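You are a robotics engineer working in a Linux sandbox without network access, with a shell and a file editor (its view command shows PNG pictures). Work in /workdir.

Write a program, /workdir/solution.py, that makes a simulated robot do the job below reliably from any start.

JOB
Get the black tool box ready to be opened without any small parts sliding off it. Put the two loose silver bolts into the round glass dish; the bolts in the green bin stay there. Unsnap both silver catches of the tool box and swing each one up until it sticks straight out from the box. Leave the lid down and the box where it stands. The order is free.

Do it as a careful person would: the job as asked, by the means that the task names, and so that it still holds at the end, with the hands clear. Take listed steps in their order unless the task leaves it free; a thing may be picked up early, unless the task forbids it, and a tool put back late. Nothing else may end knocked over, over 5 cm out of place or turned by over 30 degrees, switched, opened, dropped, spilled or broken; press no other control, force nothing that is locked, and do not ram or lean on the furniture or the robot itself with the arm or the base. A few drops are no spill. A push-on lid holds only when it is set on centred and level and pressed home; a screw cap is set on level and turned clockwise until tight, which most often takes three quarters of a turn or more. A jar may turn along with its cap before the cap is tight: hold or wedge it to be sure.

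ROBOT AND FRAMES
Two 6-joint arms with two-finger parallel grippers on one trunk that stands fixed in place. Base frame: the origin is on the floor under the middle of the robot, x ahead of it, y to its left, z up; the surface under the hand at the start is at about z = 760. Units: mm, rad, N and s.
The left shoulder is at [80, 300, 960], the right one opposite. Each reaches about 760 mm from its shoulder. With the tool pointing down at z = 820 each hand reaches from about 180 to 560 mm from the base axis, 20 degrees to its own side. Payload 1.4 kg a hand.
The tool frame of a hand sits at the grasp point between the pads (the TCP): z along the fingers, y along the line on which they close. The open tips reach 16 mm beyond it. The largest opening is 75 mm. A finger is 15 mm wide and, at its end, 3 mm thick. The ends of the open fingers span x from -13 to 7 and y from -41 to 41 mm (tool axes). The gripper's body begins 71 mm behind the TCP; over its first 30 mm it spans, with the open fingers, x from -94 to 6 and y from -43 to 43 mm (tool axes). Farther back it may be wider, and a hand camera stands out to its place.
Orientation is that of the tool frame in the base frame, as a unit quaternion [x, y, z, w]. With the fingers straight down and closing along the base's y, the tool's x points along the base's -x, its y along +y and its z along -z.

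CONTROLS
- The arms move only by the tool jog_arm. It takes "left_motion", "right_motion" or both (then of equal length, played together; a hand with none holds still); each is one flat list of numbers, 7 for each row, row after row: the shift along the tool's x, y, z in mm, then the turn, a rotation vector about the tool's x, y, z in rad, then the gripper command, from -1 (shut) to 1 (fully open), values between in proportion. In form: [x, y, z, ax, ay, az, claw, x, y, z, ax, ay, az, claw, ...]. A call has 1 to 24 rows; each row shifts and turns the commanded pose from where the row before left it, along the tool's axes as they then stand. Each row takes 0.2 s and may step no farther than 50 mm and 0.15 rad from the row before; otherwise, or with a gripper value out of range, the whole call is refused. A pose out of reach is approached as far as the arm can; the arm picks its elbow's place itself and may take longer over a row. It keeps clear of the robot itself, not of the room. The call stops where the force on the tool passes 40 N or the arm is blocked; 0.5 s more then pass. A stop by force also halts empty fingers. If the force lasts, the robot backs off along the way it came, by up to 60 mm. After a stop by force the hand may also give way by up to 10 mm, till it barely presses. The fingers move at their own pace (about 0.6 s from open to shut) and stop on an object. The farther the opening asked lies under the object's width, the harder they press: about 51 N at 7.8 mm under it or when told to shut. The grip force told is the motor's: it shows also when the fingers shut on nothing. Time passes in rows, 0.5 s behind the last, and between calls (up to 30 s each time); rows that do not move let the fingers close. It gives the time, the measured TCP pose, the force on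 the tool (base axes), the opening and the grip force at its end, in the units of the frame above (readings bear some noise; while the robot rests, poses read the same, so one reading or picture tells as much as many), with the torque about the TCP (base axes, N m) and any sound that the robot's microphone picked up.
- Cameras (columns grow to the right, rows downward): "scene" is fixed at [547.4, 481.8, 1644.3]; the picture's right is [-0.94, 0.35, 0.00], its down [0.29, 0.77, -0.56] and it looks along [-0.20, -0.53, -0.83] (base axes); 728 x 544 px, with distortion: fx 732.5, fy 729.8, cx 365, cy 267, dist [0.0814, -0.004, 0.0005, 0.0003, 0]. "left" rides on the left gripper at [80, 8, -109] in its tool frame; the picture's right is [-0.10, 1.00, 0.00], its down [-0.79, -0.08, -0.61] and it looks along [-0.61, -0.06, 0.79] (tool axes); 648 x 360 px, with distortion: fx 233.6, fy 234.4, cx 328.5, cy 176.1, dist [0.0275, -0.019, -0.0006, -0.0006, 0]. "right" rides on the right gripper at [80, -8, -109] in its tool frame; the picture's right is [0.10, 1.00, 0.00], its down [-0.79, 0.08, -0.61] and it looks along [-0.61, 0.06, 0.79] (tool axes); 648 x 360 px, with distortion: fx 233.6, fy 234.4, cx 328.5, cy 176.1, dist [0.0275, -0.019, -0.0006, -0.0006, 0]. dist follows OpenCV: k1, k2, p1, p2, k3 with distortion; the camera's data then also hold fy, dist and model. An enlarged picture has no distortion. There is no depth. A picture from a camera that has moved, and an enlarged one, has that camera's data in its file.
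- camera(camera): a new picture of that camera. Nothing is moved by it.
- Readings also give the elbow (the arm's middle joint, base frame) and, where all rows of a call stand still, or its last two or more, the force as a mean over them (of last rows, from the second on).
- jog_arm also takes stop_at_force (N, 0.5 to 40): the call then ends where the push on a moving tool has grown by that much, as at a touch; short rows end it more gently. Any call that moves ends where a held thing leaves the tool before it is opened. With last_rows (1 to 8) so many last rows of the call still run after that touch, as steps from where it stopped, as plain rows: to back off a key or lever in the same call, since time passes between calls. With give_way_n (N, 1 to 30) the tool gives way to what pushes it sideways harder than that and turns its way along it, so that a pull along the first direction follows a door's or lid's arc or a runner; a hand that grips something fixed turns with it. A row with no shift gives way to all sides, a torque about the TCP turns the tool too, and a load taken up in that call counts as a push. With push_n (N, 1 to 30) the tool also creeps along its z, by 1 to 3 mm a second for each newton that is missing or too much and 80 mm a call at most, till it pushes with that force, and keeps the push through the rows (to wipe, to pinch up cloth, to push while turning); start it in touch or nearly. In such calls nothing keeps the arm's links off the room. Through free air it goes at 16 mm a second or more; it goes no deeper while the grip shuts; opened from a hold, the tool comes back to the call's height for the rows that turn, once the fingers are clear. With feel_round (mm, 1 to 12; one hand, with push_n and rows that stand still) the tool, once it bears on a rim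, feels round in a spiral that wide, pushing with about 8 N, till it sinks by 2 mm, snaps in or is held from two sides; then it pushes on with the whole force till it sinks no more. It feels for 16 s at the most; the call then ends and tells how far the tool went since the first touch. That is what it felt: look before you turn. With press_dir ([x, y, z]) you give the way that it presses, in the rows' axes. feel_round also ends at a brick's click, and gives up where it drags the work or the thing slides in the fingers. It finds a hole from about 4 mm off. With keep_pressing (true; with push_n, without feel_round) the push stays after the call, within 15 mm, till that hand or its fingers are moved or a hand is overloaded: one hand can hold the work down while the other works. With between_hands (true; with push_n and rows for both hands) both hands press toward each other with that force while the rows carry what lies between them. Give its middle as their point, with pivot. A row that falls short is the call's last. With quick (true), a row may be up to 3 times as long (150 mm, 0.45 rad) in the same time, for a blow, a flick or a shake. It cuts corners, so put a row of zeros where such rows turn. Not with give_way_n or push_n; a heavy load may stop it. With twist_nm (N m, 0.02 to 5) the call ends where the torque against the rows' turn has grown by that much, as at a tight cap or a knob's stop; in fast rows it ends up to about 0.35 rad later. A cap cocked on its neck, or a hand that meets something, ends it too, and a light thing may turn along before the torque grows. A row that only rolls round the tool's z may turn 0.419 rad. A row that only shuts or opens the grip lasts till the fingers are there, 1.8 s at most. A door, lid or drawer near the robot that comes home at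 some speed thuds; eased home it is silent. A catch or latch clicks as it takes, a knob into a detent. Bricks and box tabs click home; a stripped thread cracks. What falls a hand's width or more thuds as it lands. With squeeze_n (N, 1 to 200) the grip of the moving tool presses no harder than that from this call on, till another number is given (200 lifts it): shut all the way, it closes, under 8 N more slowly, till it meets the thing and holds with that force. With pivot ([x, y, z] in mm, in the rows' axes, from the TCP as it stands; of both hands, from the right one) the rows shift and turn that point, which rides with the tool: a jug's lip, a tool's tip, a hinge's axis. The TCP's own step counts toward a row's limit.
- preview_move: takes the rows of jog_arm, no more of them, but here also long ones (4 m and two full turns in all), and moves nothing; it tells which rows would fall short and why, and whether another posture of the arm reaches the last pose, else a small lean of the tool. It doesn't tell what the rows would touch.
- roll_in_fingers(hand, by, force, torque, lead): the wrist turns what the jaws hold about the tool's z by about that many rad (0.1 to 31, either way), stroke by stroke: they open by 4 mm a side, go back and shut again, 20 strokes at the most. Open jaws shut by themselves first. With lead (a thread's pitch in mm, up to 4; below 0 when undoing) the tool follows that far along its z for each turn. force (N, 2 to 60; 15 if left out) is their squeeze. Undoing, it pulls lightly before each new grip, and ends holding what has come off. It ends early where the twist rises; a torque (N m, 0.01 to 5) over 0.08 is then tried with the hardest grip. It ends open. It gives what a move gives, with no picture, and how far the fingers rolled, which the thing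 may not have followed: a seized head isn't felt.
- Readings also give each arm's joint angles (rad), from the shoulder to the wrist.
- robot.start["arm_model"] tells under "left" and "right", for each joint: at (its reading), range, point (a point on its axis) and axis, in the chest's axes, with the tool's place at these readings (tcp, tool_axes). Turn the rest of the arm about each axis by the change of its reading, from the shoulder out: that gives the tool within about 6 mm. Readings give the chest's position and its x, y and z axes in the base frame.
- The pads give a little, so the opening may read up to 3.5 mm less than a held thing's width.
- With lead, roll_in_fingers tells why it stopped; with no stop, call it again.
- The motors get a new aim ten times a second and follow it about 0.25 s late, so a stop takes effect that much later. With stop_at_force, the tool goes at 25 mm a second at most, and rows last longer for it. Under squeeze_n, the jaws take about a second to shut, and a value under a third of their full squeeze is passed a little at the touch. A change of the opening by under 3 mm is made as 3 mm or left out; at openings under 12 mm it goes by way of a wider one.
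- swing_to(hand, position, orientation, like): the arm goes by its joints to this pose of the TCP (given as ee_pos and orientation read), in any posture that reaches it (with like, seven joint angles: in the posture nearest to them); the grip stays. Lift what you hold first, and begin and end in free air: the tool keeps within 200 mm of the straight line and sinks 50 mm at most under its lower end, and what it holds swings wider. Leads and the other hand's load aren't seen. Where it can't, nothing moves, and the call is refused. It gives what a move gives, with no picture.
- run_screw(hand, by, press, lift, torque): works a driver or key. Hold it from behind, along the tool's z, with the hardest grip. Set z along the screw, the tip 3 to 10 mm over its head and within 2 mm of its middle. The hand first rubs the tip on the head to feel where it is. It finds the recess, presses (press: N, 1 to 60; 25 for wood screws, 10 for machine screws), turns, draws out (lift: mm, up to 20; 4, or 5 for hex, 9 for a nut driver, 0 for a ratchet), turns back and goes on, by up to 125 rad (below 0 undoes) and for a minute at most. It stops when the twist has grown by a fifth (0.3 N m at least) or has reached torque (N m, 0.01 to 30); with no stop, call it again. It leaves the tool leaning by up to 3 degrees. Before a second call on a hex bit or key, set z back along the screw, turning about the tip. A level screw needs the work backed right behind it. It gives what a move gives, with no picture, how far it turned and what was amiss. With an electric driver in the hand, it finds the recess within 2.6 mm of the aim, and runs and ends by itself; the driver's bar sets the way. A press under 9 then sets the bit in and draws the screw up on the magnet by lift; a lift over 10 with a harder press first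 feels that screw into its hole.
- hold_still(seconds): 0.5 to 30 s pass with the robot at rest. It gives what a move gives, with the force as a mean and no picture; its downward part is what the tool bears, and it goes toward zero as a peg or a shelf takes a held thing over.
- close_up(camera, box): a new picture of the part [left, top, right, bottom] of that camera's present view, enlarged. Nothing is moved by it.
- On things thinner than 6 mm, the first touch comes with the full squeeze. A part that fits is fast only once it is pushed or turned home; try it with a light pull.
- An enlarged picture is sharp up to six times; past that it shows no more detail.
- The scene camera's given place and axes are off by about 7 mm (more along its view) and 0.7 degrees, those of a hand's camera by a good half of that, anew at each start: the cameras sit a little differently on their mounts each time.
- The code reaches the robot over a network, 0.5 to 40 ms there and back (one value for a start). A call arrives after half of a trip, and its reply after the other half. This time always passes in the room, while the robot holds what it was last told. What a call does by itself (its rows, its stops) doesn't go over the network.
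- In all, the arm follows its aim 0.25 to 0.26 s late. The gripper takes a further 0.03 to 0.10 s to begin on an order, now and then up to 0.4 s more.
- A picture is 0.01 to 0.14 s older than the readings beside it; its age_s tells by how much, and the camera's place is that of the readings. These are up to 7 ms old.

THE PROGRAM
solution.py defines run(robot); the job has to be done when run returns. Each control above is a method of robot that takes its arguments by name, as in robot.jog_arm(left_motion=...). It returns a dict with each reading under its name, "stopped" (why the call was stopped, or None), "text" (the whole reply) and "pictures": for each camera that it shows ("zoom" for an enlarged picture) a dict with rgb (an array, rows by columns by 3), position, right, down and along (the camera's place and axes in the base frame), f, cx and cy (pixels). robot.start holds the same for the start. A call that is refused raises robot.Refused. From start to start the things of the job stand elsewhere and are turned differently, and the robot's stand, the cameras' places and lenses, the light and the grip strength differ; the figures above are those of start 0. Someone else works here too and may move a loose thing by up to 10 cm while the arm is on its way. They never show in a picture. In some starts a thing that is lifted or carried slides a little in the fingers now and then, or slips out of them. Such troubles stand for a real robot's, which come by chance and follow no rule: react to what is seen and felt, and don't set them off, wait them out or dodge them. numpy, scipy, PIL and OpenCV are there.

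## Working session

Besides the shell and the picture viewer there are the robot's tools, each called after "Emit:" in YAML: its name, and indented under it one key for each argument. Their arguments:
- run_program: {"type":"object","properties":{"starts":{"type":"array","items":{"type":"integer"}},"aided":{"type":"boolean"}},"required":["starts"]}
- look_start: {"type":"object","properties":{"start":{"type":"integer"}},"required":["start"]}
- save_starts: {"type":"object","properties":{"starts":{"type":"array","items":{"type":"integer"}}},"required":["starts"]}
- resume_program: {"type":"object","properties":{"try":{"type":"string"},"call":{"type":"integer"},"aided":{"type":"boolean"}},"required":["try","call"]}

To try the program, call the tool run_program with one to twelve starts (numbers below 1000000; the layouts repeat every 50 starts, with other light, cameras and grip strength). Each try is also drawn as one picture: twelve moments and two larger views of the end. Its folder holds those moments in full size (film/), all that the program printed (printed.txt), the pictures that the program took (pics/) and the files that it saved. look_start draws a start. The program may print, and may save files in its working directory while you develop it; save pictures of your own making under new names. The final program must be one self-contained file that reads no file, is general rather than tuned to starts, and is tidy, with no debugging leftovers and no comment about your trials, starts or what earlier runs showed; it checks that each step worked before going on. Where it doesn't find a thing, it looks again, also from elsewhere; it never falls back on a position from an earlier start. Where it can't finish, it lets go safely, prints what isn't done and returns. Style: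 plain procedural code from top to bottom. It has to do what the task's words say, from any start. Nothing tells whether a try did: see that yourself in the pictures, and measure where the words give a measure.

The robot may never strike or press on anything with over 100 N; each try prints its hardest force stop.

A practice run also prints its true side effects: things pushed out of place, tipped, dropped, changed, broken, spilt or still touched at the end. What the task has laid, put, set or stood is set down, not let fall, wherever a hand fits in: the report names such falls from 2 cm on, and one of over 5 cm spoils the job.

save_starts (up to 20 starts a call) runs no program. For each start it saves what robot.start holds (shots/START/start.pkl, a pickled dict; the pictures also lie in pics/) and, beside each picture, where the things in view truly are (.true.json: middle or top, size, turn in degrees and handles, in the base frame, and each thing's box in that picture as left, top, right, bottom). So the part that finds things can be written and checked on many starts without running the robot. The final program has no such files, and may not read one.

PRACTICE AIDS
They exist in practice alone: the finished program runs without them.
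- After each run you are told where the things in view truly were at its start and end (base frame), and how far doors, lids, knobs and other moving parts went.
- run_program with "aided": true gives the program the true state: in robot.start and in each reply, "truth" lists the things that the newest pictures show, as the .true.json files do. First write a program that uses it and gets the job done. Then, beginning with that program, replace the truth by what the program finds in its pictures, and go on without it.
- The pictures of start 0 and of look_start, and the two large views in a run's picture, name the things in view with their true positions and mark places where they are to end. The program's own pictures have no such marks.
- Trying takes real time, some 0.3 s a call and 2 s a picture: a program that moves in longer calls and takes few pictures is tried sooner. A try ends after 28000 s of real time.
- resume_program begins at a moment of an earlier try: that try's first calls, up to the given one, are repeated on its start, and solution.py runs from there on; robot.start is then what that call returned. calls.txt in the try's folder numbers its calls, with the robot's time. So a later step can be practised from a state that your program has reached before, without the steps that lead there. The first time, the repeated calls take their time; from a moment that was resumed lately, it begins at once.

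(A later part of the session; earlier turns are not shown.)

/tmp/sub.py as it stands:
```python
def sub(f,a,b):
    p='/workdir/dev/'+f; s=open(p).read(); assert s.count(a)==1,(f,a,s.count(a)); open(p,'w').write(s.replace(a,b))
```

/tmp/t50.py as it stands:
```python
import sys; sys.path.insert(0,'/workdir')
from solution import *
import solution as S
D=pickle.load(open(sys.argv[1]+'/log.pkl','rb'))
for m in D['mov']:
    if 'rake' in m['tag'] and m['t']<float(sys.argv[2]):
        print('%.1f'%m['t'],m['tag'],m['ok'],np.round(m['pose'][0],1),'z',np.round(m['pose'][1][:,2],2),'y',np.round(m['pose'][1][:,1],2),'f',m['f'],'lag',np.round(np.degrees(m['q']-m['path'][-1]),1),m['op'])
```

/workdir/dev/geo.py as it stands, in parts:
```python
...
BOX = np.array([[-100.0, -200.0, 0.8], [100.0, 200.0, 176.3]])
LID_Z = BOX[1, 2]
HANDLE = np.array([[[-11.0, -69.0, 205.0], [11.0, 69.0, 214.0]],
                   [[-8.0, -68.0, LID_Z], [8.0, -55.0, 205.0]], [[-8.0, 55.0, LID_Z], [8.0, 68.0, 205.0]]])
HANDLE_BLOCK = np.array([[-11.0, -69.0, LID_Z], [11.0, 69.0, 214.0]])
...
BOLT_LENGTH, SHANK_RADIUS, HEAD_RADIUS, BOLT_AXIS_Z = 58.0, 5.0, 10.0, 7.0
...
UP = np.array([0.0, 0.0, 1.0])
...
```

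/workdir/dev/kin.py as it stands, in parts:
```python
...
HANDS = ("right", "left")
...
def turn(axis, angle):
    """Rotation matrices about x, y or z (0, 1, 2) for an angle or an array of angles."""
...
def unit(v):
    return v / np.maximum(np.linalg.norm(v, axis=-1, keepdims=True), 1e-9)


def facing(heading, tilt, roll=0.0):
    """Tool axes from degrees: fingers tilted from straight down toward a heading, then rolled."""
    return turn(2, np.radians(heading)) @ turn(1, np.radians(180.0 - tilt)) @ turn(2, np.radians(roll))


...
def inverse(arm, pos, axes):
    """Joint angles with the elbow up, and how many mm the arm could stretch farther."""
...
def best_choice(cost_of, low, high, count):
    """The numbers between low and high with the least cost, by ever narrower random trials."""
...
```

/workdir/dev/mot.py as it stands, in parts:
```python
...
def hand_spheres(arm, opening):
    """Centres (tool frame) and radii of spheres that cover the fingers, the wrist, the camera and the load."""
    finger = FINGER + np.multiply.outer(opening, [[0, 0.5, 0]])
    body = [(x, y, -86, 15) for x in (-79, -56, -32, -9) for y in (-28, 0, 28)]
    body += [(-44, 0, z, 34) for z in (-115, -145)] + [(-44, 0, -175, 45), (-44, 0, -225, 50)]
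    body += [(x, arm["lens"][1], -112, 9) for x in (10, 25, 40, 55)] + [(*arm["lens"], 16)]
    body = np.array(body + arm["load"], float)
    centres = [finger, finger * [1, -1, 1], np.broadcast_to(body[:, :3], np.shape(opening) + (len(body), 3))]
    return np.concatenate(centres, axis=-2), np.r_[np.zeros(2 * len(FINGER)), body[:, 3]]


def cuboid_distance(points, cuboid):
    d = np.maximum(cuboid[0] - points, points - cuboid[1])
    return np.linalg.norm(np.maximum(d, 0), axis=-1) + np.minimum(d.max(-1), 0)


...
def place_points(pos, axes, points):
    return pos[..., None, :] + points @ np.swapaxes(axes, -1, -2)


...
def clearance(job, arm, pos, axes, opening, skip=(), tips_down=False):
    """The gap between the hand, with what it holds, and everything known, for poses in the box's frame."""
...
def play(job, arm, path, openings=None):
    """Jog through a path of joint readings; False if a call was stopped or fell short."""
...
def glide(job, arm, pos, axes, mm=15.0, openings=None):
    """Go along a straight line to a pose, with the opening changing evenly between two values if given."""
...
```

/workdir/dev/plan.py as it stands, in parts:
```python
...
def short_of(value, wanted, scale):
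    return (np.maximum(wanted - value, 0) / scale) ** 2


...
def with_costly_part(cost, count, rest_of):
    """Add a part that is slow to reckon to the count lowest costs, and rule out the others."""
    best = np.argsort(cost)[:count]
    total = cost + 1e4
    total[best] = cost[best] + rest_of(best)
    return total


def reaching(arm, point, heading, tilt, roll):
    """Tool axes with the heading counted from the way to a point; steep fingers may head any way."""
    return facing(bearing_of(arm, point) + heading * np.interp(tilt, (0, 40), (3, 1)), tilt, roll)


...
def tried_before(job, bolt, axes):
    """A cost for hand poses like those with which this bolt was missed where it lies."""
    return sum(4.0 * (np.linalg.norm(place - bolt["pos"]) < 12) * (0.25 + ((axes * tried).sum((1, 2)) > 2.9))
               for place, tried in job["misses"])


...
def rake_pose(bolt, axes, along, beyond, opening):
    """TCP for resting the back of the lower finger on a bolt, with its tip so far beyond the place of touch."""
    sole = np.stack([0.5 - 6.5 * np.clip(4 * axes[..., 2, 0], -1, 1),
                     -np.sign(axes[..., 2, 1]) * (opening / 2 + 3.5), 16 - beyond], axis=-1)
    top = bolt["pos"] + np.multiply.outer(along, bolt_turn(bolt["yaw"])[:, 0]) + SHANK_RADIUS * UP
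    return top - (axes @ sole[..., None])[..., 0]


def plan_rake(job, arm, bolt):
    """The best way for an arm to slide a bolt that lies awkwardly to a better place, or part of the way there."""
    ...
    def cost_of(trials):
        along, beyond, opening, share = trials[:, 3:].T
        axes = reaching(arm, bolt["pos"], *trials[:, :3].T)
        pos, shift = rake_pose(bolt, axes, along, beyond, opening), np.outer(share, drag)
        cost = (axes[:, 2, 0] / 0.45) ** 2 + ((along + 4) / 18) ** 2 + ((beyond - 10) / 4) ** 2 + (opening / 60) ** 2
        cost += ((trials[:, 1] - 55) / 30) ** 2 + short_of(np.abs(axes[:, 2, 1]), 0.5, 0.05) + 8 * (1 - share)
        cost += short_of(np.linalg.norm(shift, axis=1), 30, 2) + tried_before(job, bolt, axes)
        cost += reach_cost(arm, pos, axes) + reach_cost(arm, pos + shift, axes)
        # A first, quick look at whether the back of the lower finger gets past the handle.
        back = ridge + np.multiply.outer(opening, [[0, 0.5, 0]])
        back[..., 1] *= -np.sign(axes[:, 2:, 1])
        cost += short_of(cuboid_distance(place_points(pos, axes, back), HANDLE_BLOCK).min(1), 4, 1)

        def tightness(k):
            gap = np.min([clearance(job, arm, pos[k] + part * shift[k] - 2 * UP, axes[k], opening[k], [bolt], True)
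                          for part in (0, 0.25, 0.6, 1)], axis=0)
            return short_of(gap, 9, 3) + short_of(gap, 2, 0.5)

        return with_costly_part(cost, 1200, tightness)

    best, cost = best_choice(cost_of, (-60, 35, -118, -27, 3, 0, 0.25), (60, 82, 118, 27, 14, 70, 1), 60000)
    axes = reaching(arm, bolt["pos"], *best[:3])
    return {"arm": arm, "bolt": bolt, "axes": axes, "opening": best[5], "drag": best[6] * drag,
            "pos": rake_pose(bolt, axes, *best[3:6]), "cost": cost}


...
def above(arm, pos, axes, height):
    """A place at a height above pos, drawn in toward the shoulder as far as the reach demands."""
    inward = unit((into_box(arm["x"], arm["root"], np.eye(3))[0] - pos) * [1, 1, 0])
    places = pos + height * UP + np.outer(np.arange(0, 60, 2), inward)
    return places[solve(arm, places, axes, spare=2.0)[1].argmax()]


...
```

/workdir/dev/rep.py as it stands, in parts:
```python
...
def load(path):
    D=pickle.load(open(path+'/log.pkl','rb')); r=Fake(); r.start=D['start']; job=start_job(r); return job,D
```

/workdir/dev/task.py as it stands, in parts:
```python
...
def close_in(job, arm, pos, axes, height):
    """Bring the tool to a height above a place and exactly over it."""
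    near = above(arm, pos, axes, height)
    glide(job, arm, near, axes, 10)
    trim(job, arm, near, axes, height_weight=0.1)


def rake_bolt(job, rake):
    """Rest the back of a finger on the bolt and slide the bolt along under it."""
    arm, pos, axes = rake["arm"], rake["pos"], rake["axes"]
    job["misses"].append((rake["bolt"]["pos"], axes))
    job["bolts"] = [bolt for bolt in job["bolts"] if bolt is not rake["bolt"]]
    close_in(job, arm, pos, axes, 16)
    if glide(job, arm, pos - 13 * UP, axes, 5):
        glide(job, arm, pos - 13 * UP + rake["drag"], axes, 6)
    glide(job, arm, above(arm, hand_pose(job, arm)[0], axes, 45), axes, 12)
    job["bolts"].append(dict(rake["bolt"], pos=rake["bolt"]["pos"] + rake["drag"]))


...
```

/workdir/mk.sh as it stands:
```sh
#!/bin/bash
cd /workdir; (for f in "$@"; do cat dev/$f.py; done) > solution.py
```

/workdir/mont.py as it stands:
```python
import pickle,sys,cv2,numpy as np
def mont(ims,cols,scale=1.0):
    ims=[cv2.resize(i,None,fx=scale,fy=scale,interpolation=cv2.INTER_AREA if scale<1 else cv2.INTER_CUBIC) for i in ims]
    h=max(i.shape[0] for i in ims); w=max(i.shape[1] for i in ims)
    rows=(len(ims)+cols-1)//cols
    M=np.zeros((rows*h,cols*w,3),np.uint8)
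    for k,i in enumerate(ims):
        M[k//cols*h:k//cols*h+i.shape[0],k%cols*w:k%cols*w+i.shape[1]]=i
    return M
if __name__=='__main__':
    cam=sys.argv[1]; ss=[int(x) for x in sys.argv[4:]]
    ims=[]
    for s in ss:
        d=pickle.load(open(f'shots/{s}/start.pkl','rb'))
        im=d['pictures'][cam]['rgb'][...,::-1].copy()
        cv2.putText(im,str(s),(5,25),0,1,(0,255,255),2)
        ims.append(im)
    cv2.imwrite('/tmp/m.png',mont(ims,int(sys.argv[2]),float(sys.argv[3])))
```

View /tmp/m.png

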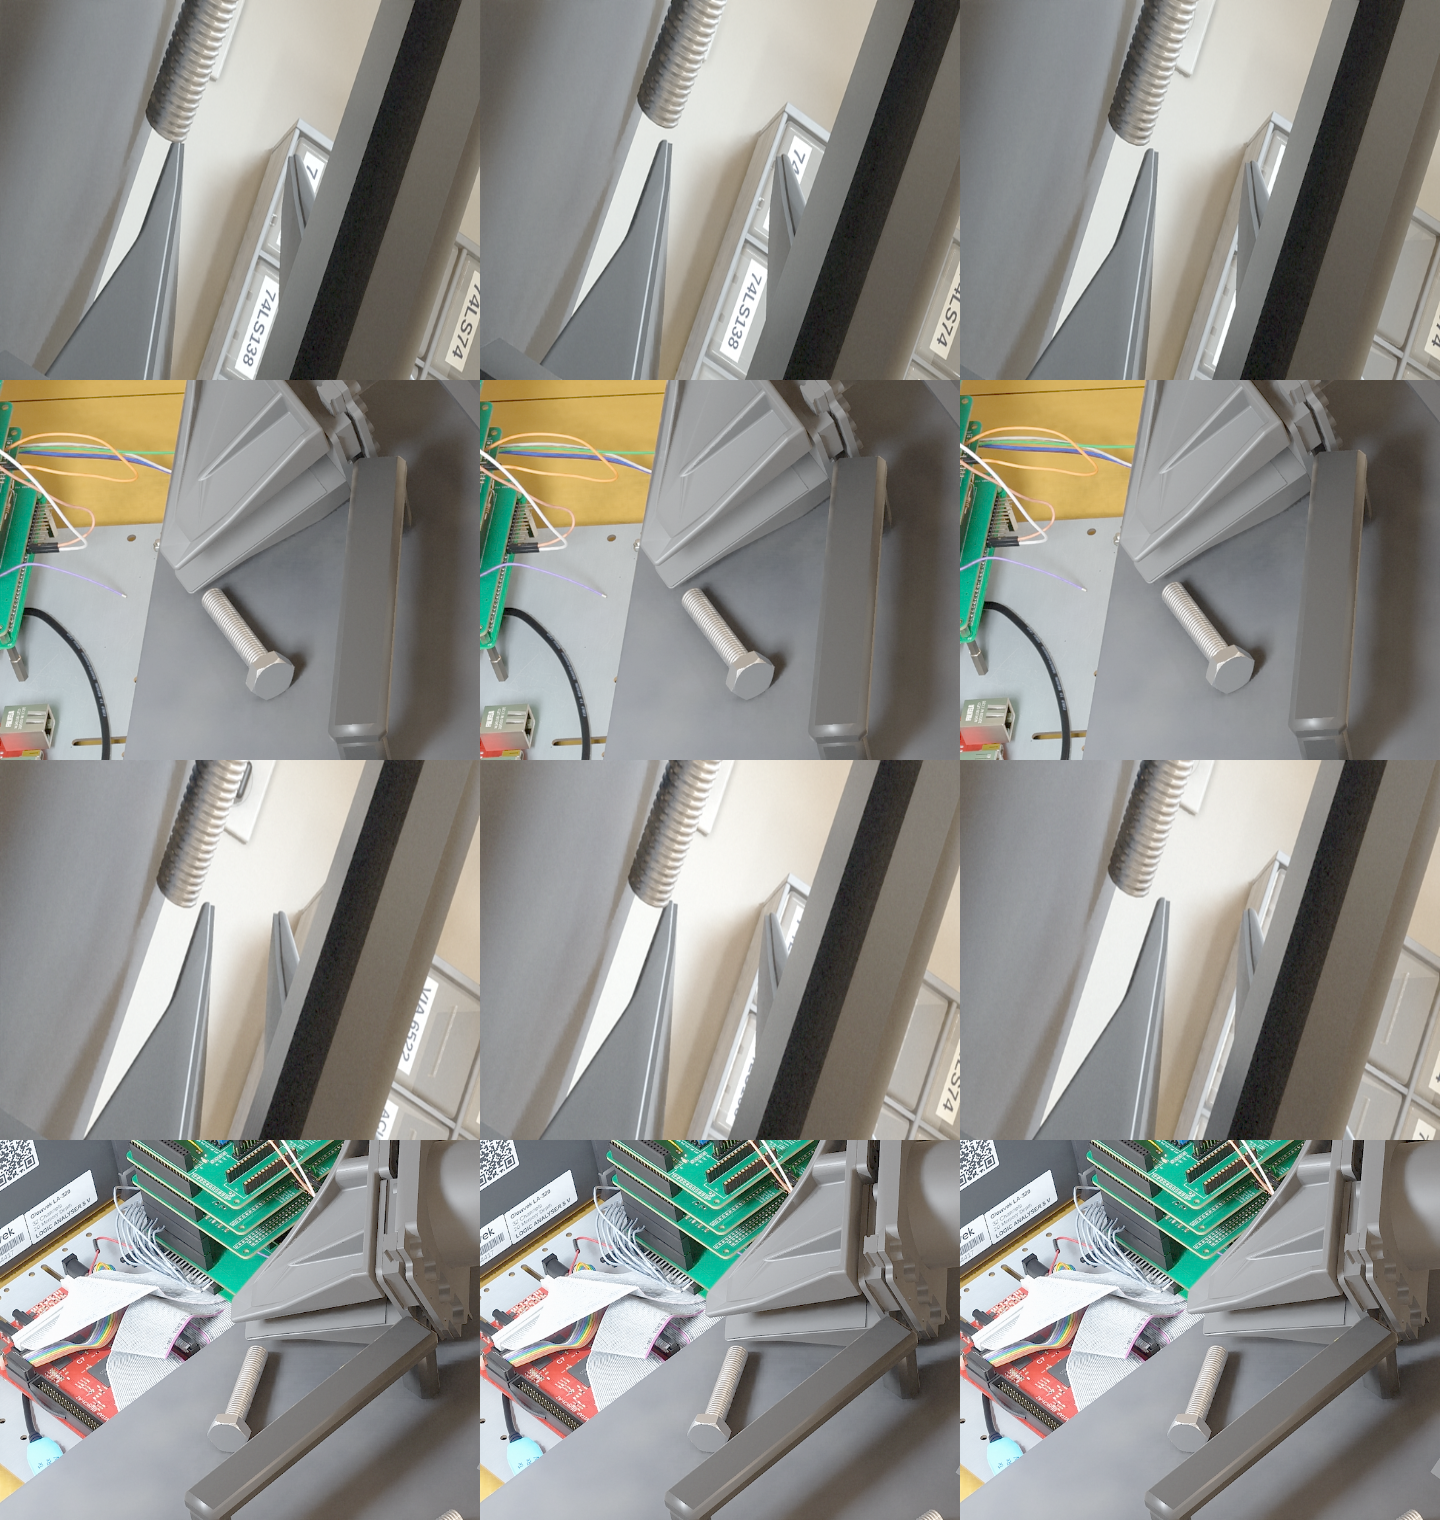

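```bash
cd /workdir; cat dev/rep.py; cat > /tmp/t51.py <<'E'
exec(open('/workdir/dev/rep.py').read())
job,D=load('runs/014_start7')
b=dict(pos=np.r_[56.5,-3,LID_Z+7],yaw=np.radians(-58),floor=LID_Z); job['bolts']=[b]
for h in HANDS: job[h]['x'][:]=0; job[h]['x'][:3]=np.r_[679.5,0,760]
plate=np.array([(x,y,z) for x in np.linspace(-94,6,11) for y in np.linspace(-43,43,11) for z in (-71,-86,-101) if abs(y)==43 or x in(-94,6)])
def gaps(arm,pos,axes,op):
    c,r=hand_spheres(arm,op); c=np.concatenate([c,np.broadcast_to(plate,(len(c),)+plate.shape)],1); r=np.r_[r,np.zeros(len(plate))]
    P=place_points(pos,axes,c)
    return (cuboid_distance(P,HANDLE_BLOCK)-r).min(1),(np.where(c[...,2]>-20,99,cuboid_distance(P,BOX))-r).min(1)
for name,sg in(('right',1),('left',-1)):
  arm=job[name]
  for bey,st,hg in((8,2,3),(5,2,3),(5,1,0),(3,1,0)):
    def parts(t):
        axes=reaching(arm,b['pos'],*t[:,:3].T); pos=rake_pose(b,axes,t[:,3],bey+0*t[:,3],t[:,4])
        if name=='left': pos=pos+[0,0,4]
        yaw=turn(2,arm['x'][3]); q,s=inverse(arm,pos+arm['x'][:3],axes)
        room=np.minimum(q-arm['limits'][:,0],arm['limits'][:,1]-q).min(1)
        return pos,axes,s,room
    def cost(t):
        pos,axes,s,room=parts(t)
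        c=sg*t[:,3]+3*np.maximum(st-s,0)+300*np.maximum(.08-room,0)
        def rest(k):
            h,l=gaps(arm,pos[k],axes[k],t[k,4]); return 3*np.maximum(hg-h,0)+3*np.maximum(3-l,0)
        return with_costly_part(c+np.random.default_rng(0).uniform(0,30,len(c))*(len(c)>20000),8000,rest)
    best,c=best_choice(cost,(-60,50,-118,-35,0),(60,86,118,35,75),100000)
    pos,axes,s,room=parts(best[None]); print(name,'beyond',bey,'best',best,'stretch',s,'gaps',gaps(arm,pos,axes,best[None,4]),'xz %.2f'%axes[0,2,0])
E
python3 /tmp/t51.py
```

```text
for f in ('kin','geo','reg','mot','see','find','plan','task','dbg'): exec(open(f'/workdir/dev/{f}.py').read())
os.chdir('/workdir')
class Fake: pass
def load(path):
    D=pickle.load(open(path+'/log.pkl','rb')); r=Fake(); r.start=D['start']; job=start_job(r); return job,D
right beyond 8 best [ -1.68  66.75  52.54 -35.     9.05] stretch [2.27] gaps (array([-7.66]), array([3.13])) xz -0.56
right beyond 5 best [-32.06  68.89  67.89 -35.     4.14] stretch [8.05] gaps (array([-5.65]), array([11.99])) xz -0.35
right beyond 5 best [-27.01  67.54  81.5  -35.     4.15] stretch [17.6] gaps (array([-5.65]), array([11.3])) xz -0.14
right beyond 3 best [  0.82  69.03 -37.74 -35.    34.64] stretch [1.74] gaps (array([-5.75]), array([4.59])) xz -0.74
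left beyond 8 best [ 24.67  77.77 -88.39  31.76  31.67] stretch [4.56] gaps (array([-5.73]), array([6.41])) xz -0.03
left beyond 5 best [ 24.89  81.44 -69.96  35.    37.18] stretch [3.46] gaps (array([-5.91]), array([3.])) xz -0.34
left beyond 5 best [ 25.39  81.72 -67.74  35.    42.63] stretch [1.15] gaps (array([-5.83]), array([2.93])) xz -0.37
left beyond 3 best [ 24.78  80.59 -90.03  35.    41.44] stretch [9.41] gaps (array([-6.13]), array([3.07])) xz 0.00
```

```bash
cd /workdir; sed -i 's/return 3\*np.maximum(hg-h,0)+3\*np.maximum(3-l,0)/return 20*np.maximum(hg-h,0)+20*np.maximum(3-l,0)/; s/c=sg\*t\[:,3\]+3\*/c=sg*t[:,3]+20*/; s/uniform(0,30,len(c))/uniform(0,200,len(c))/; s/,8000,rest/,15000,rest/' /tmp/t51.py; python3 /tmp/t51.py
```

```text
right beyond 8 best [10.19 77.42 71.12 32.83 39.85] stretch [2.43] gaps (array([3.15]), array([4.28])) xz -0.32
right beyond 5 best [13.71 78.57 75.21 26.72 39.06] stretch [3.09] gaps (array([3.06]), array([3.17])) xz -0.25
right beyond 5 best [17.67 79.88 63.36 17.32 56.61] stretch [1.43] gaps (array([0.]), array([3.64])) xz -0.44
right beyond 3 best [18.14 79.23 66.63 14.85 51.56] stretch [1.05] gaps (array([0.2]), array([4.56])) xz -0.39
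left beyond 8 best [-29.03  84.4  -67.76 -25.4   57.58] stretch [2.24] gaps (array([0.18]), array([2.91])) xz -0.38
left beyond 5 best [-30.91  83.78 -73.7  -35.    31.12] stretch [2.36] gaps (array([1.56]), array([3.95])) xz -0.28
left beyond 5 best [-16.9   70.68 -36.07 -21.62  72.  ] stretch [1.23] gaps (array([-0.05]), array([3.11])) xz -0.76
left beyond 3 best [-18.55  71.22 -36.25 -19.95  75.  ] stretch [1.46] gaps (array([0.01]), array([3.5])) xz -0.76
```

```bash
cd /workdir; cat /tmp/sub.py; python3 - <<'E'
exec(open('/tmp/sub.py').read())
sub('dev/mot.py','''    body += [(-44, 0, z, 34)''','''    body += [(x, y, z, 0) for x in (-94, 6) for y in (-43, -21, 0, 21, 43) for z in (-71, -101)]
    body += [(-44, 0, z, 34)''')
sub('dev/plan.py','''        cost += short_of(np.linalg.norm(shift, axis=1), 30, 2) + tried_before(job, bolt, axes)
''','''        cost += short_of(np.linalg.norm(shift, axis=1), 30, 2) + short_of(BOLT_LENGTH / 2 - along, 11, 2)
        cost += tried_before(job, bolt, axes)
''')
sub('dev/plan.py','''HANDLE_BLOCK).min(1), 4, 1)''','''HANDLE_BLOCK).min(1), 2, 1)''')
sub('dev/plan.py','''part * shift[k] - 2 * UP''','''part * shift[k] - 4 * UP''')
sub('dev/plan.py','''            return short_of(gap, 9, 3) + short_of(gap, 2, 0.5)

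        return with_costly_part(cost, 1200, tightness)''','''            return short_of(gap, 7, 3) + short_of(gap, 0.5, 0.4)

        return with_costly_part(cost, 1200, tightness)''')
sub('dev/task.py','''    close_in(job, arm, pos, axes, 16)
    if glide(job, arm, pos - 13 * UP, axes, 5):
''','''    glide(job, arm, above(arm, pos + 12 * unit(rake["drag"]), axes, 16), axes, 10)
    close_in(job, arm, pos, axes, 16)
    if glide(job, arm, pos - 13 * UP, axes, 5):
        # The wrist bends down a little, which keeps the fingertip pressing where the gripper's body meets the lid.
        nod = np.array([0, 0, 0, 0.025, 0, 0])
        arm["lead"] = arm["lead"] + nod
        play(job, arm, (arm["aim"] + nod)[None])
''')
sub('dev/plan.py','''"drag": best[6] * drag,
''','''"drag": best[6] * drag, "best": best,
''')
E
cat > /tmp/t52.py <<'E'
exec(open('/workdir/dev/rep.py').read())
job,D=load('runs/014_start7')
b=dict(pos=np.r_[56.5,-3,LID_Z+7],yaw=np.radians(-58),floor=LID_Z); job['bolts']=[b]
for dx in (-3,0,3):
  for h in HANDS: job[h]['x'][:]=0; job[h]['x'][:3]=np.r_[679.5+dx,0,760]
  for h in HANDS:
    arm=job[h]; P=plan_rake(job,arm,b); print(dx,h,'%.1f'%P['cost'],P['best'],'gap %.1f'%clearance(job,arm,P['pos'],P['axes'],P['opening'],[b],True),'stretch %.1f'%inverse(arm,P['pos']+arm['x'][:3],P['axes'])[1])
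E
python3 /tmp/t52.py
```

```text
def sub(f,a,b):
    p='/workdir/dev/'+f; s=open(p).read(); assert s.count(a)==1,(f,a,s.count(a)); open(p,'w').write(s.replace(a,b))Traceback (most recent call last):
  File "<stdin>", line 2, in <module>
  File "<string>", line 2, in sub
FileNotFoundError: [Errno 2] No such file or directory: '/workdir/dev/dev/mot.py'
Traceback (most recent call last):
  File "/tmp/t52.py", line 7, in <module>
    arm=job[h]; P=plan_rake(job,arm,b); print(dx,h,'%.1f'%P['cost'],P['best'],'gap %.1f'%clearance(job,arm,P['pos'],P['axes'],P['opening'],[b],True),'stretch %.1f'%inverse(arm,P['pos']+arm['x'][:3],P['axes'])[1])
                                                                    ~^^^^^^^^
KeyError: 'best'
```

```bash
cd /workdir; python3 - <<'E'
exec(open('/tmp/sub.py').read())
sub('mot.py','''    body += [(-44, 0, z, 34)''','''    body += [(x, y, z, 0) for x in (-94, 6) for y in (-43, -21, 0, 21, 43) for z in (-71, -101)]
    body += [(-44, 0, z, 34)''')
sub('plan.py','''        cost += short_of(np.linalg.norm(shift, axis=1), 30, 2) + tried_before(job, bolt, axes)
''','''        cost += short_of(np.linalg.norm(shift, axis=1), 30, 2) + short_of(BOLT_LENGTH / 2 - along, 11, 2)
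        cost += tried_before(job, bolt, axes)
''')
sub('plan.py','''HANDLE_BLOCK).min(1), 4, 1)''','''HANDLE_BLOCK).min(1), 2, 1)''')
sub('plan.py','''part * shift[k] - 2 * UP''','''part * shift[k] - 4 * UP''')
sub('plan.py','''            return short_of(gap, 9, 3) + short_of(gap, 2, 0.5)

        return with_costly_part(cost, 1200, tightness)''','''            return short_of(gap, 7, 3) + short_of(gap, 0.5, 0.4)

        return with_costly_part(cost, 1200, tightness)''')
sub('task.py','''    close_in(job, arm, pos, axes, 16)
    if glide(job, arm, pos - 13 * UP, axes, 5):
''','''    glide(job, arm, above(arm, pos + 12 * unit(rake["drag"]), axes, 16), axes, 10)
    close_in(job, arm, pos, axes, 16)
    if glide(job, arm, pos - 13 * UP, axes, 5):
        # The wrist bends down a little, which keeps the fingertip pressing where the gripper's body meets the lid.
        nod = np.array([0, 0, 0, 0.025, 0, 0])
        arm["lead"] = arm["lead"] + nod
        play(job, arm, (arm["aim"] + nod)[None])
''')
sub('plan.py','''"drag": best[6] * drag,
''','''"drag": best[6] * drag, "best": best,
''')
E
python3 /tmp/t52.py
```

```text
-3 right 14.4 [16.68 78.52 69.21 19.1   4.92 38.81  0.7 ] gap 1.0 stretch 2.7
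-3 left 20.4 [-28.39  80.73 -65.46 -26.6    8.51  56.25   0.52] gap -0.3 stretch 1.5
0 right 17.6 [15.96 78.46 70.27 19.01  4.66 33.68  0.45] gap 0.3 stretch 1.8
0 left 25.0 [-28.42  81.85 -61.59 -25.1    7.29  66.17   0.39] gap -0.5 stretch 2.9
3 right 23.8 [12.41 75.6  74.9  22.7   3.   20.07  0.87] gap -0.2 stretch 1.8
3 left 41.8 [-26.83  81.76 -65.74 -27.     9.09  50.4    0.43] gap -1.4 stretch 1.5
```

```bash
cd /workdir; sed -i 's/note(.bottom.,hand_pose(job,arm)\[0\],.cmd.,pos)/note("bottom",hand_pose(job,arm)[0],"cmd",pos)/' dev/e12.py; ./mk.sh kin geo reg mot see find plan task dbg spy e12
```

```text
(no output)
```

Emit:
run_program:
  starts: [1003,2153,2203,2353]
  aided: true

```text
start 1003: the program ran to its end; ended at 126 s after 65 calls; force stops 0; side effects: none; picture: runs/027_start1003/film.png
truly, at the start (base frame, mm): bolt middle [736.0, -3.0, 945.0], turned -58.0 degrees; glass dish middle [688.0, -425.0, 772.0], turned 51.0 degrees; bolt middle [612.0, 12.0, 945.0], turned -96.0 degrees; right tool box catch middle [569.0, -112.0, 870.0], turned to -0.0 degrees (shut 0.0, open 100.0); left tool box catch middle [569.0, 112.0, 870.0], turned to -0.0 degrees (shut 0.0, open 100.0); tool box lid middle [679.0, 0.0, 925.0], turned to -0.0 degrees (shut 0.0, open 105.0); tool box middle [675.0, 0.0, 820.0], turned -90.0 degrees
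truly, at the end (base frame, mm): bolt middle [735.0, -1.0, 945.0], turned -58.0 degrees; glass dish middle [688.0, -425.0, 772.0], turned 51.0 degrees; bolt middle [612.0, 12.0, 945.0], turned -96.0 degrees; right tool box catch middle [569.0, -112.0, 870.0], turned to -0.0 degrees (shut 0.0, open 100.0); left tool box catch middle [569.0, 112.0, 870.0], turned to -0.0 degrees (shut 0.0, open 100.0)
truly, parts that move: right tool box catch turns from 0 (shut) to 100 (open) degrees: -0 at the start, -0 to -0 on the way, -0 at the end; left tool box catch turns from 0 (shut) to 100 (open) degrees: -0 at the start, -0 to -0 on the way, -0 at the end; tool box lid turns from 0 (shut) to 105 (open) degrees: -0 at the start, -0 to -0 on the way, -0 at the end
Not done: enough

start 2153: the program ran to its end; ended at 134 s after 73 calls; force stops 0; side effects: none; picture: runs/027_start2153/film.png
truly, at the start (base frame, mm): bolt middle [736.0, -3.0, 945.0], turned -58.0 degrees; glass dish middle [688.0, -425.0, 772.0], turned 51.0 degrees; bolt middle [612.0, 12.0, 945.0], turned -96.0 degrees; right tool box catch middle [569.0, -112.0, 870.0], turned to -0.0 degrees (shut 0.0, open 100.0); left tool box catch middle [569.0, 112.0, 870.0], turned to -0.0 degrees (shut 0.0, open 100.0); debug probe middle [778.0, -354.0, 764.0], turned -90.0 degrees; tool box lid middle [679.0, 0.0, 925.0], turned to -0.0 degrees (shut 0.0, open 105.0); tool box middle [675.0, 0.0, 820.0], turned -90.0 degrees
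truly, at the end (base frame, mm): bolt middle [730.0, -6.0, 943.0], turned -51.0 degrees; glass dish middle [688.0, -425.0, 772.0], turned 51.0 degrees; bolt middle [611.0, 12.0, 945.0], turned -96.0 degrees; right tool box catch middle [568.0, -111.0, 870.0], turned to -0.0 degrees (shut 0.0, open 100.0); left tool box catch middle [569.0, 113.0, 870.0], turned to -0.0 degrees (shut 0.0, open 100.0)
truly, parts that move: right tool box catch turns from 0 (shut) to 100 (open) degrees: -0 at the start, -0 to -0 on the way, -0 at the end; left tool box catch turns from 0 (shut) to 100 (open) degrees: -0 at the start, -0 to -0 on the way, -0 at the end; tool box lid turns from 0 (shut) to 105 (open) degrees: -0 at the start, -0 to -0 on the way, -0 at the end
Not done: enough

start 2203: the program ran to its end; ended at 135 s after 69 calls; force stops 0; side effects: none; picture: runs/027_start2203/film.png
truly, at the start (base frame, mm): bolt middle [736.0, -3.0, 945.0], turned -58.0 degrees; glass dish middle [688.0, -425.0, 772.0], turned 51.0 degrees; bolt middle [612.0, 12.0, 945.0], turned -96.0 degrees; right tool box catch middle [569.0, -112.0, 870.0], turned to -0.0 degrees (shut 0.0, open 100.0); left tool box catch middle [569.0, 112.0, 870.0], turned to -0.0 degrees (shut 0.0, open 100.0); tool box lid middle [679.0, 0.0, 925.0], turned to -0.0 degrees (shut 0.0, open 105.0); tool box middle [675.0, 0.0, 820.0], turned -90.0 degrees
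truly, at the end (base frame, mm): bolt middle [734.0, 0.0, 945.0], turned -58.0 degrees; glass dish middle [688.0, -425.0, 772.0], turned 51.0 degrees; bolt middle [612.0, 12.0, 945.0], turned -96.0 degrees; right tool box catch middle [569.0, -112.0, 870.0], turned to -0.0 degrees (shut 0.0, open 100.0); left tool box catch middle [569.0, 112.0, 870.0], turned to -0.0 degrees (shut 0.0, open 100.0)
truly, parts that move: right tool box catch turns from 0 (shut) to 100 (open) degrees: -0 at the start, -0 to -0 on the way, -0 at the end; left tool box catch turns from 0 (shut) to 100 (open) degrees: -0 at the start, -0 to -0 on the way, -0 at the end; tool box lid turns from 0 (shut) to 105 (open) degrees: -0 at the start, -0 to -0 on the way, -0 at the end
Not done: enough

start 2353: the program ran to its end; ended at 136 s after 72 calls; force stops 0; side effects: none; picture: runs/027_start2353/film.png
truly, at the start (base frame, mm): bolt middle [736.0, -3.0, 945.0], turned -58.0 degrees; glass dish middle [688.0, -425.0, 772.0], turned 51.0 degrees; bolt middle [612.0, 12.0, 945.0], turned -96.0 degrees; right tool box catch middle [569.0, -112.0, 870.0], turned to -0.0 degrees (shut 0.0, open 100.0); left tool box catch middle [569.0, 112.0, 870.0], turned to -0.0 degrees (shut 0.0, open 100.0); debug probe middle [778.0, -354.0, 764.0], turned -90.0 degrees; tool box lid middle [679.0, 0.0, 925.0], turned to -0.0 degrees (shut 0.0, open 105.0); tool box middle [675.0, 0.0, 820.0], turned -90.0 degrees
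truly, at the end (base frame, mm): bolt middle [733.0, -1.0, 945.0], turned -57.0 degrees; glass dish middle [688.0, -425.0, 772.0], turned 51.0 degrees; bolt middle [611.0, 13.0, 945.0], turned -96.0 degrees; right tool box catch middle [568.0, -111.0, 870.0], turned to -0.0 degrees (shut 0.0, open 100.0); left tool box catch middle [569.0, 113.0, 870.0], turned to -0.0 degrees (shut 0.0, open 100.0)
truly, parts that move: right tool box catch turns from 0 (shut) to 100 (open) degrees: -0 at the start, -0 to -0 on the way, -0 at the end; left tool box catch turns from 0 (shut) to 100 (open) degrees: -0 at the start, -0 to -0 on the way, -0 at the end; tool box lid turns from 0 (shut) to 105 (open) degrees: -0 at the start, -0 to -0 on the way, -0 at the end
Not done: enough
```

```bash
cd /workdir; grep -h -E "bottom|RAKE|refit|bolts" runs/027_*/notes.txt | cut -c1-100; python3 /tmp/t50.py runs/027_start2153 60;  python3 -c "
from mont import *
ims=[cv2.resize(cv2.imread('runs/027_start%s/%s%d.png'%(s,c,k)),(480,380)) for s in ('1003','2153') for c in 'hs' for k in (1,2,3)]
cv2.imwrite('/tmp/m.png',mont(ims,3,1.0))"
```

```text
 17.4 bolts find_loose_bolts #4 [-67 11 y265 c0.04 s1.18] [57 -4 y303 c0.09 s1.16]
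 17.4 RAKE r c19.4 t76 op22 gap0 to [  40. -128.]
 35.0 refit #5 [-0.7  2.4  0.3] 0.47
 40.9 bottom [ 68.7 -31.4 201.7] cmd [ 62.6 -26.4 192.2]
 52.5 bolts find_loose_bolts #6 [-67 10 y265 c0.04 s1.18] [57 -4 y303 c0.09 s1.14]
 52.5 RAKE r c22.8 t79 op70 gap1 to [ 45. -91.]
 69.2 refit #7 [-0.2  2.9  0.9] 0.42
 75.5 bottom [ 54.   -9.1 241.4] cmd [ 52.   -7.2 212.9]
 85.9 bolts find_loose_bolts #8 [-68 11 y265 c0.04 s1.19] [55 -2 y303 c0.09 s1.14]
 85.9 RAKE r c30.0 t78 op32 gap1 to [ 45. -85.]
104.0 refit #9 [0.2 0.5 0.5] 0.47
110.3 bottom [ 62.8 -25.7 218.5] cmd [ 60.  -22.9 196.6]
120.6 bolts find_loose_bolts #10 [-67 11 y265 c0.04 s1.18] [56 -3 y302 c0.09 s1.15]
 17.7 bolts find_loose_bolts #4 [-68 11 y266 c0.07 s1.19] [57 -3 y303 c0.10 s1.11]
 17.7 RAKE r c18.6 t79 op40 gap1 to [  43. -106.]
 35.9 refit #5 [0.2 1.  0.6] 0.45
 42.4 bottom [ 63.8 -23.3 222.7] cmd [ 60.7 -19.6 200.3]
 53.6 bolts find_loose_bolts #6 [-68 11 y266 c0.07 s1.23] [57 -4 y303 c0.09 s1.13]
 53.6 RAKE r c23.1 t76 op22 gap2 to [  37. -143.]
 70.4 refit #7 [-0.6  3.2  0.5] 0.47
 79.5 bottom [ 60.8 -25.5 216.5] cmd [ 61.9 -24.8 192.6]
 91.8 bolts find_loose_bolts #8 [-68 11 y265 c0.07 s1.20] [59 -3 y306 c0.10 s1.11]
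 91.8 RAKE r c34.1 t78 op36 gap0 to [ 48. -77.]
108.3 refit #9 [-0.6  3.   0.3] 0.56
117.7 bottom [ 66.3 -26.4 215.1] cmd [ 65.5 -22.2 198.5]
128.0 bolts find_loose_bolts #10 [-68 11 y265 c0.07 s1.21] [52 -5 y313 c0.11 s1.08]
 18.0 bolts find_loose_bolts #4 [-67 10 y265 c0.06 s1.18] [58 -4 y303 c0.10 s1.16]
 18.0 RAKE r c20.0 t76 op20 gap0 to [  39. -129.]
 35.4 refit #5 [-0.6  3.1  0.4] 0.45
 41.9 bottom [ 67.9 -30.9 204.6] cmd [ 62.9 -25.4 191.4]
 53.9 bolts find_loose_bolts #6 [-67 10 y265 c0.06 s1.19] [58 -4 y303 c0.10 s1.14]
 53.9 RAKE r c23.2 t77 op27 gap2 to [  39. -132.]
 71.3 refit #7 [-0.4  2.3  0.3] 0.50
 77.7 bottom [ 64.8 -27.8 217.9] cmd [ 62.5 -25.2 194.5]
 89.7 bolts find_loose_bolts #8 [-67 10 y265 c0.05 s1.19] [58 -4 y303 c0.10 s1.14]
 89.7 RAKE r c28.5 t76 op21 gap1 to [  38. -142.]
107.5 refit #9 [-0.8  3.5  0.4] 0.48
116.7 bottom [ 65.5 -28.7 213. ] cmd [ 63.1 -25.4 191.9]
129.1 bolts find_loose_bolts #10 [-67 10 y265 c0.06 s1.19] [55 -1 y302 c0.11 s1.16]
 18.1 bolts find_loose_bolts #4 [-67 12 y265 c0.03 s1.18] [57 -3 y304 c0.09 s1.15]
 18.1 RAKE r c18.7 t79 op42 gap0 to [  43. -107.]
 36.3 refit #5 [2.7 2.2 4.2] 0.52
 45.7 bottom [ 63.3 -20.2 229.6] cmd [ 63.1 -17.9 200.7]
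 57.1 bolts find_loose_bolts #6 [-68 12 y265 c0.04 s1.18] [55 -3 y302 c0.08 s1.16]
 57.1 RAKE r c20.8 t78 op39 gap1 to [  39. -144.]
 73.9 refit #7 [ 0.3 -0.7 -0. ] 0.47
 78.7 bottom [ 63.4 -26.4 214.8] cmd [ 60.3 -21.7 199.3]
 91.3 bolts find_loose_bolts #8 [-67 12 y265 c0.04 s1.21] [55 -4 y301 c0.08 s1.15]
 91.3 RAKE r c25.2 t77 op29 gap-0 to [  37. -145.]
108.3 refit #9 [-0.3  2.   0.5] 0.66
117.6 bottom [ 61.7 -26.9 224. ] cmd [ 63.7 -24.4 193.5]
130.2 bolts find_loose_bolts #10 [-67 12 y265 c0.03 s1.19] [54 -2 y305 c0.09 s1.14]
38.8 rake_bolt True [ 55.9 -31.1 233.5] z [ 0.75  0.63 -0.2 ] y [-0.11  0.42  0.9 ] f [-15.5, -2.6, 0.1] lag [ 0.2 -2.1  2.8 -0.2  0.5 -0.1] 40.9
39.7 rake_bolt/close_in True [ 56.9 -25.1 235.2] z [ 0.75  0.64 -0.19] y [-0.12  0.41  0.9 ] f [-6.0, -1.8, -0.4] lag [-0.3 -1.4  1.6 -0.6 -0.1 -0.4] 40.9
40.5 rake_bolt/close_in/trim True [ 56.2 -21.6 235.8] z [ 0.75  0.64 -0.19] y [-0.13  0.41  0.9 ] f [-10.7, -3.1, -0.4] lag [-0.3 -1.2  1.3 -0.2 -0.1 -0.2] 40.9
42.4 rake_bolt True [ 63.8 -23.3 222.7] z [ 0.76  0.63 -0.15] y [-0.15  0.4   0.9 ] f [9.2, 1.1, 1.8] lag [-0.6 -1.4 -0.2 -0.6  0.1 -0.1] 40.9
43.3 rake_bolt True [ 64.3 -23.6 220.7] z [ 0.76  0.63 -0.15] y [-0.15  0.4   0.9 ] f [-0.4, -1.0, 2.4] lag [-0.6 -1.3 -0.  -2.3  0.3 -0.1] 40.9
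47.5 rake_bolt True [  45.3 -109.4  209.8] z [ 0.74  0.65 -0.17] y [-0.14  0.39  0.91] f [9.8, 2.2, 1.2] lag [ 0.8 -0.1 -0.8 -1.5 -0.2  0.9] 40.7
49.0 rake_bolt True [  45.7 -107.2  237.6] z [ 0.73  0.64 -0.22] y [-0.08  0.41  0.91] f [5.2, -0.3, -3.4] lag [-0.1  1.6 -0.4 -0.2 -0.2  0.5] 40.9
```

View /tmp/m.png

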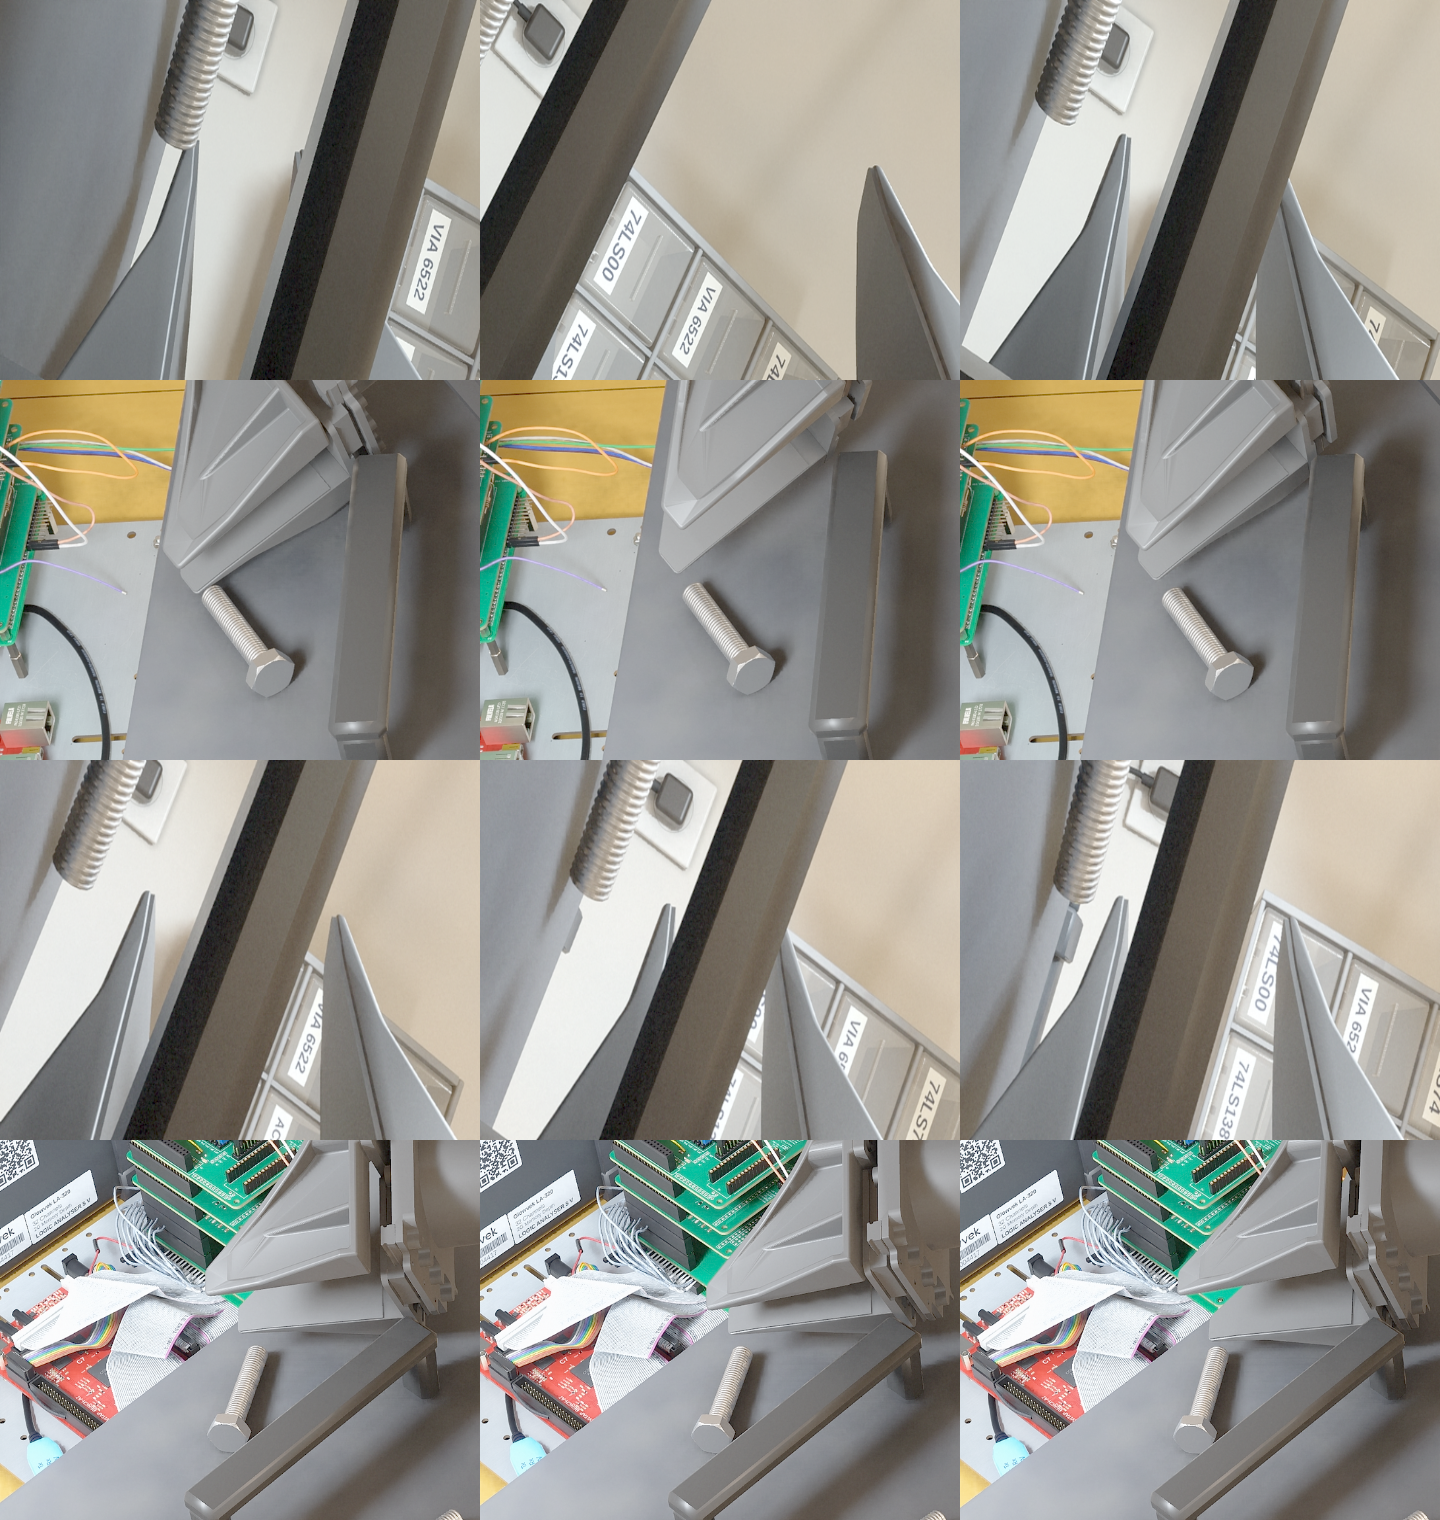

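```bash
cd /workdir; cat > /tmp/t53.py <<'E'
exec(open('/workdir/dev/rep.py').read())
job,D=load('runs/014_start7')
b=dict(pos=np.r_[56.5,-3,LID_Z+7],yaw=np.radians(-58),floor=LID_Z); job['bolts']=[b]
for h in HANDS: job[h]['x'][:]=0; job[h]['x'][:3]=np.r_[679.5,0,760]
def gaps(arm,pos,axes,op):
    c,r=hand_spheres(arm,op); P=place_points(pos,axes,c)
    return [(cuboid_distance(P,H)-r).min(-1) for H in HANDLE]+[(np.where(c[...,2]>-20,99,cuboid_distance(P,BOX))-r).min(-1)]
arm=job['right']
for roll in (90,-90):
  for head in (5,15,25,35):
    for along in (-14,-4):
      for tilt,op in((82,30),(81,44)):
        axes=facing(head,tilt,roll); pos=rake_pose(b,axes,np.array(along*1.),np.array(9.),np.array(op*1.))
        q,s=inverse(arm,pos+arm['x'][:3],axes)
        d=[k for k in range(0,60,2) if min(gaps(arm,pos-[0,k,0],axes,op)[1:3])>1]
        if d: print(roll,head,along,tilt,op,'stretch %.0f'%s,np.round(gaps(arm,pos,axes,op),1),'range',d[0],d[-1])
E
python3 /tmp/t53.py
```

```text
90 25 -4 82 30 stretch 36 [-8.8 -6.4 62.6 -1.1] range 56 58
90 25 -4 81 44 stretch 33 [-8.8 -7.5 62.6  0.3] range 56 58
90 35 -14 82 30 stretch 25 [ -8.5 -11.5  55.   -0.4] range 56 58
90 35 -14 81 44 stretch 22 [-11.  -12.3  55.    1. ] range 56 58
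90 35 -4 82 30 stretch 22 [-8.6 -6.3 64.9 -1.1] range 46 58
90 35 -4 81 44 stretch 19 [-8.6 -7.3 64.9  0.3] range 46 58
-90 5 -14 82 30 stretch 7 [ 3.9 39.4 -2.6 -0.4] range 14 50
-90 5 -14 81 44 stretch 4 [ 2.9 42.7 -2.6  1. ] range 14 50
-90 5 -4 82 30 stretch 7 [ 4.  37.4 -4.  -1.1] range 6 42
-90 5 -4 81 44 stretch 4 [ 3.  40.9 -4.1  0.3] range 6 42
-90 15 -14 82 30 stretch 26 [ 3.3 33.6  7.6 -0.4] range 0 42
-90 15 -14 81 44 stretch 22 [ 2.3 37.8  7.4  1. ] range 0 42
-90 15 -4 82 30 stretch 26 [ 4.  30.9  6.9 -1.1] range 0 30
-90 15 -4 81 44 stretch 22 [ 3.  30.9  6.8  0.3] range 0 30
-90 25 -14 82 30 stretch 39 [ 3.3 27.3 18.  -0.4] range 0 28
-90 25 -14 81 44 stretch 35 [ 2.3 27.3 17.8  1. ] range 0 28
-90 25 -4 82 30 stretch 38 [ 2.5 17.4 20.8 -1.1] range 0 20
-90 25 -4 81 44 stretch 35 [ 1.4 17.4 20.7  0.3] range 0 20
-90 35 -14 82 30 stretch 45 [ 1.4 13.3 30.6 -0.4] range 0 18
-90 35 -14 81 44 stretch 42 [-0.7 13.3 30.4  1. ] range 0 18
-90 35 -4 82 30 stretch 44 [-0.4  4.  34.8 -1.1] range 0 4
-90 35 -4 81 44 stretch 41 [-0.2  3.7 34.7  0.3] range 0 2
```

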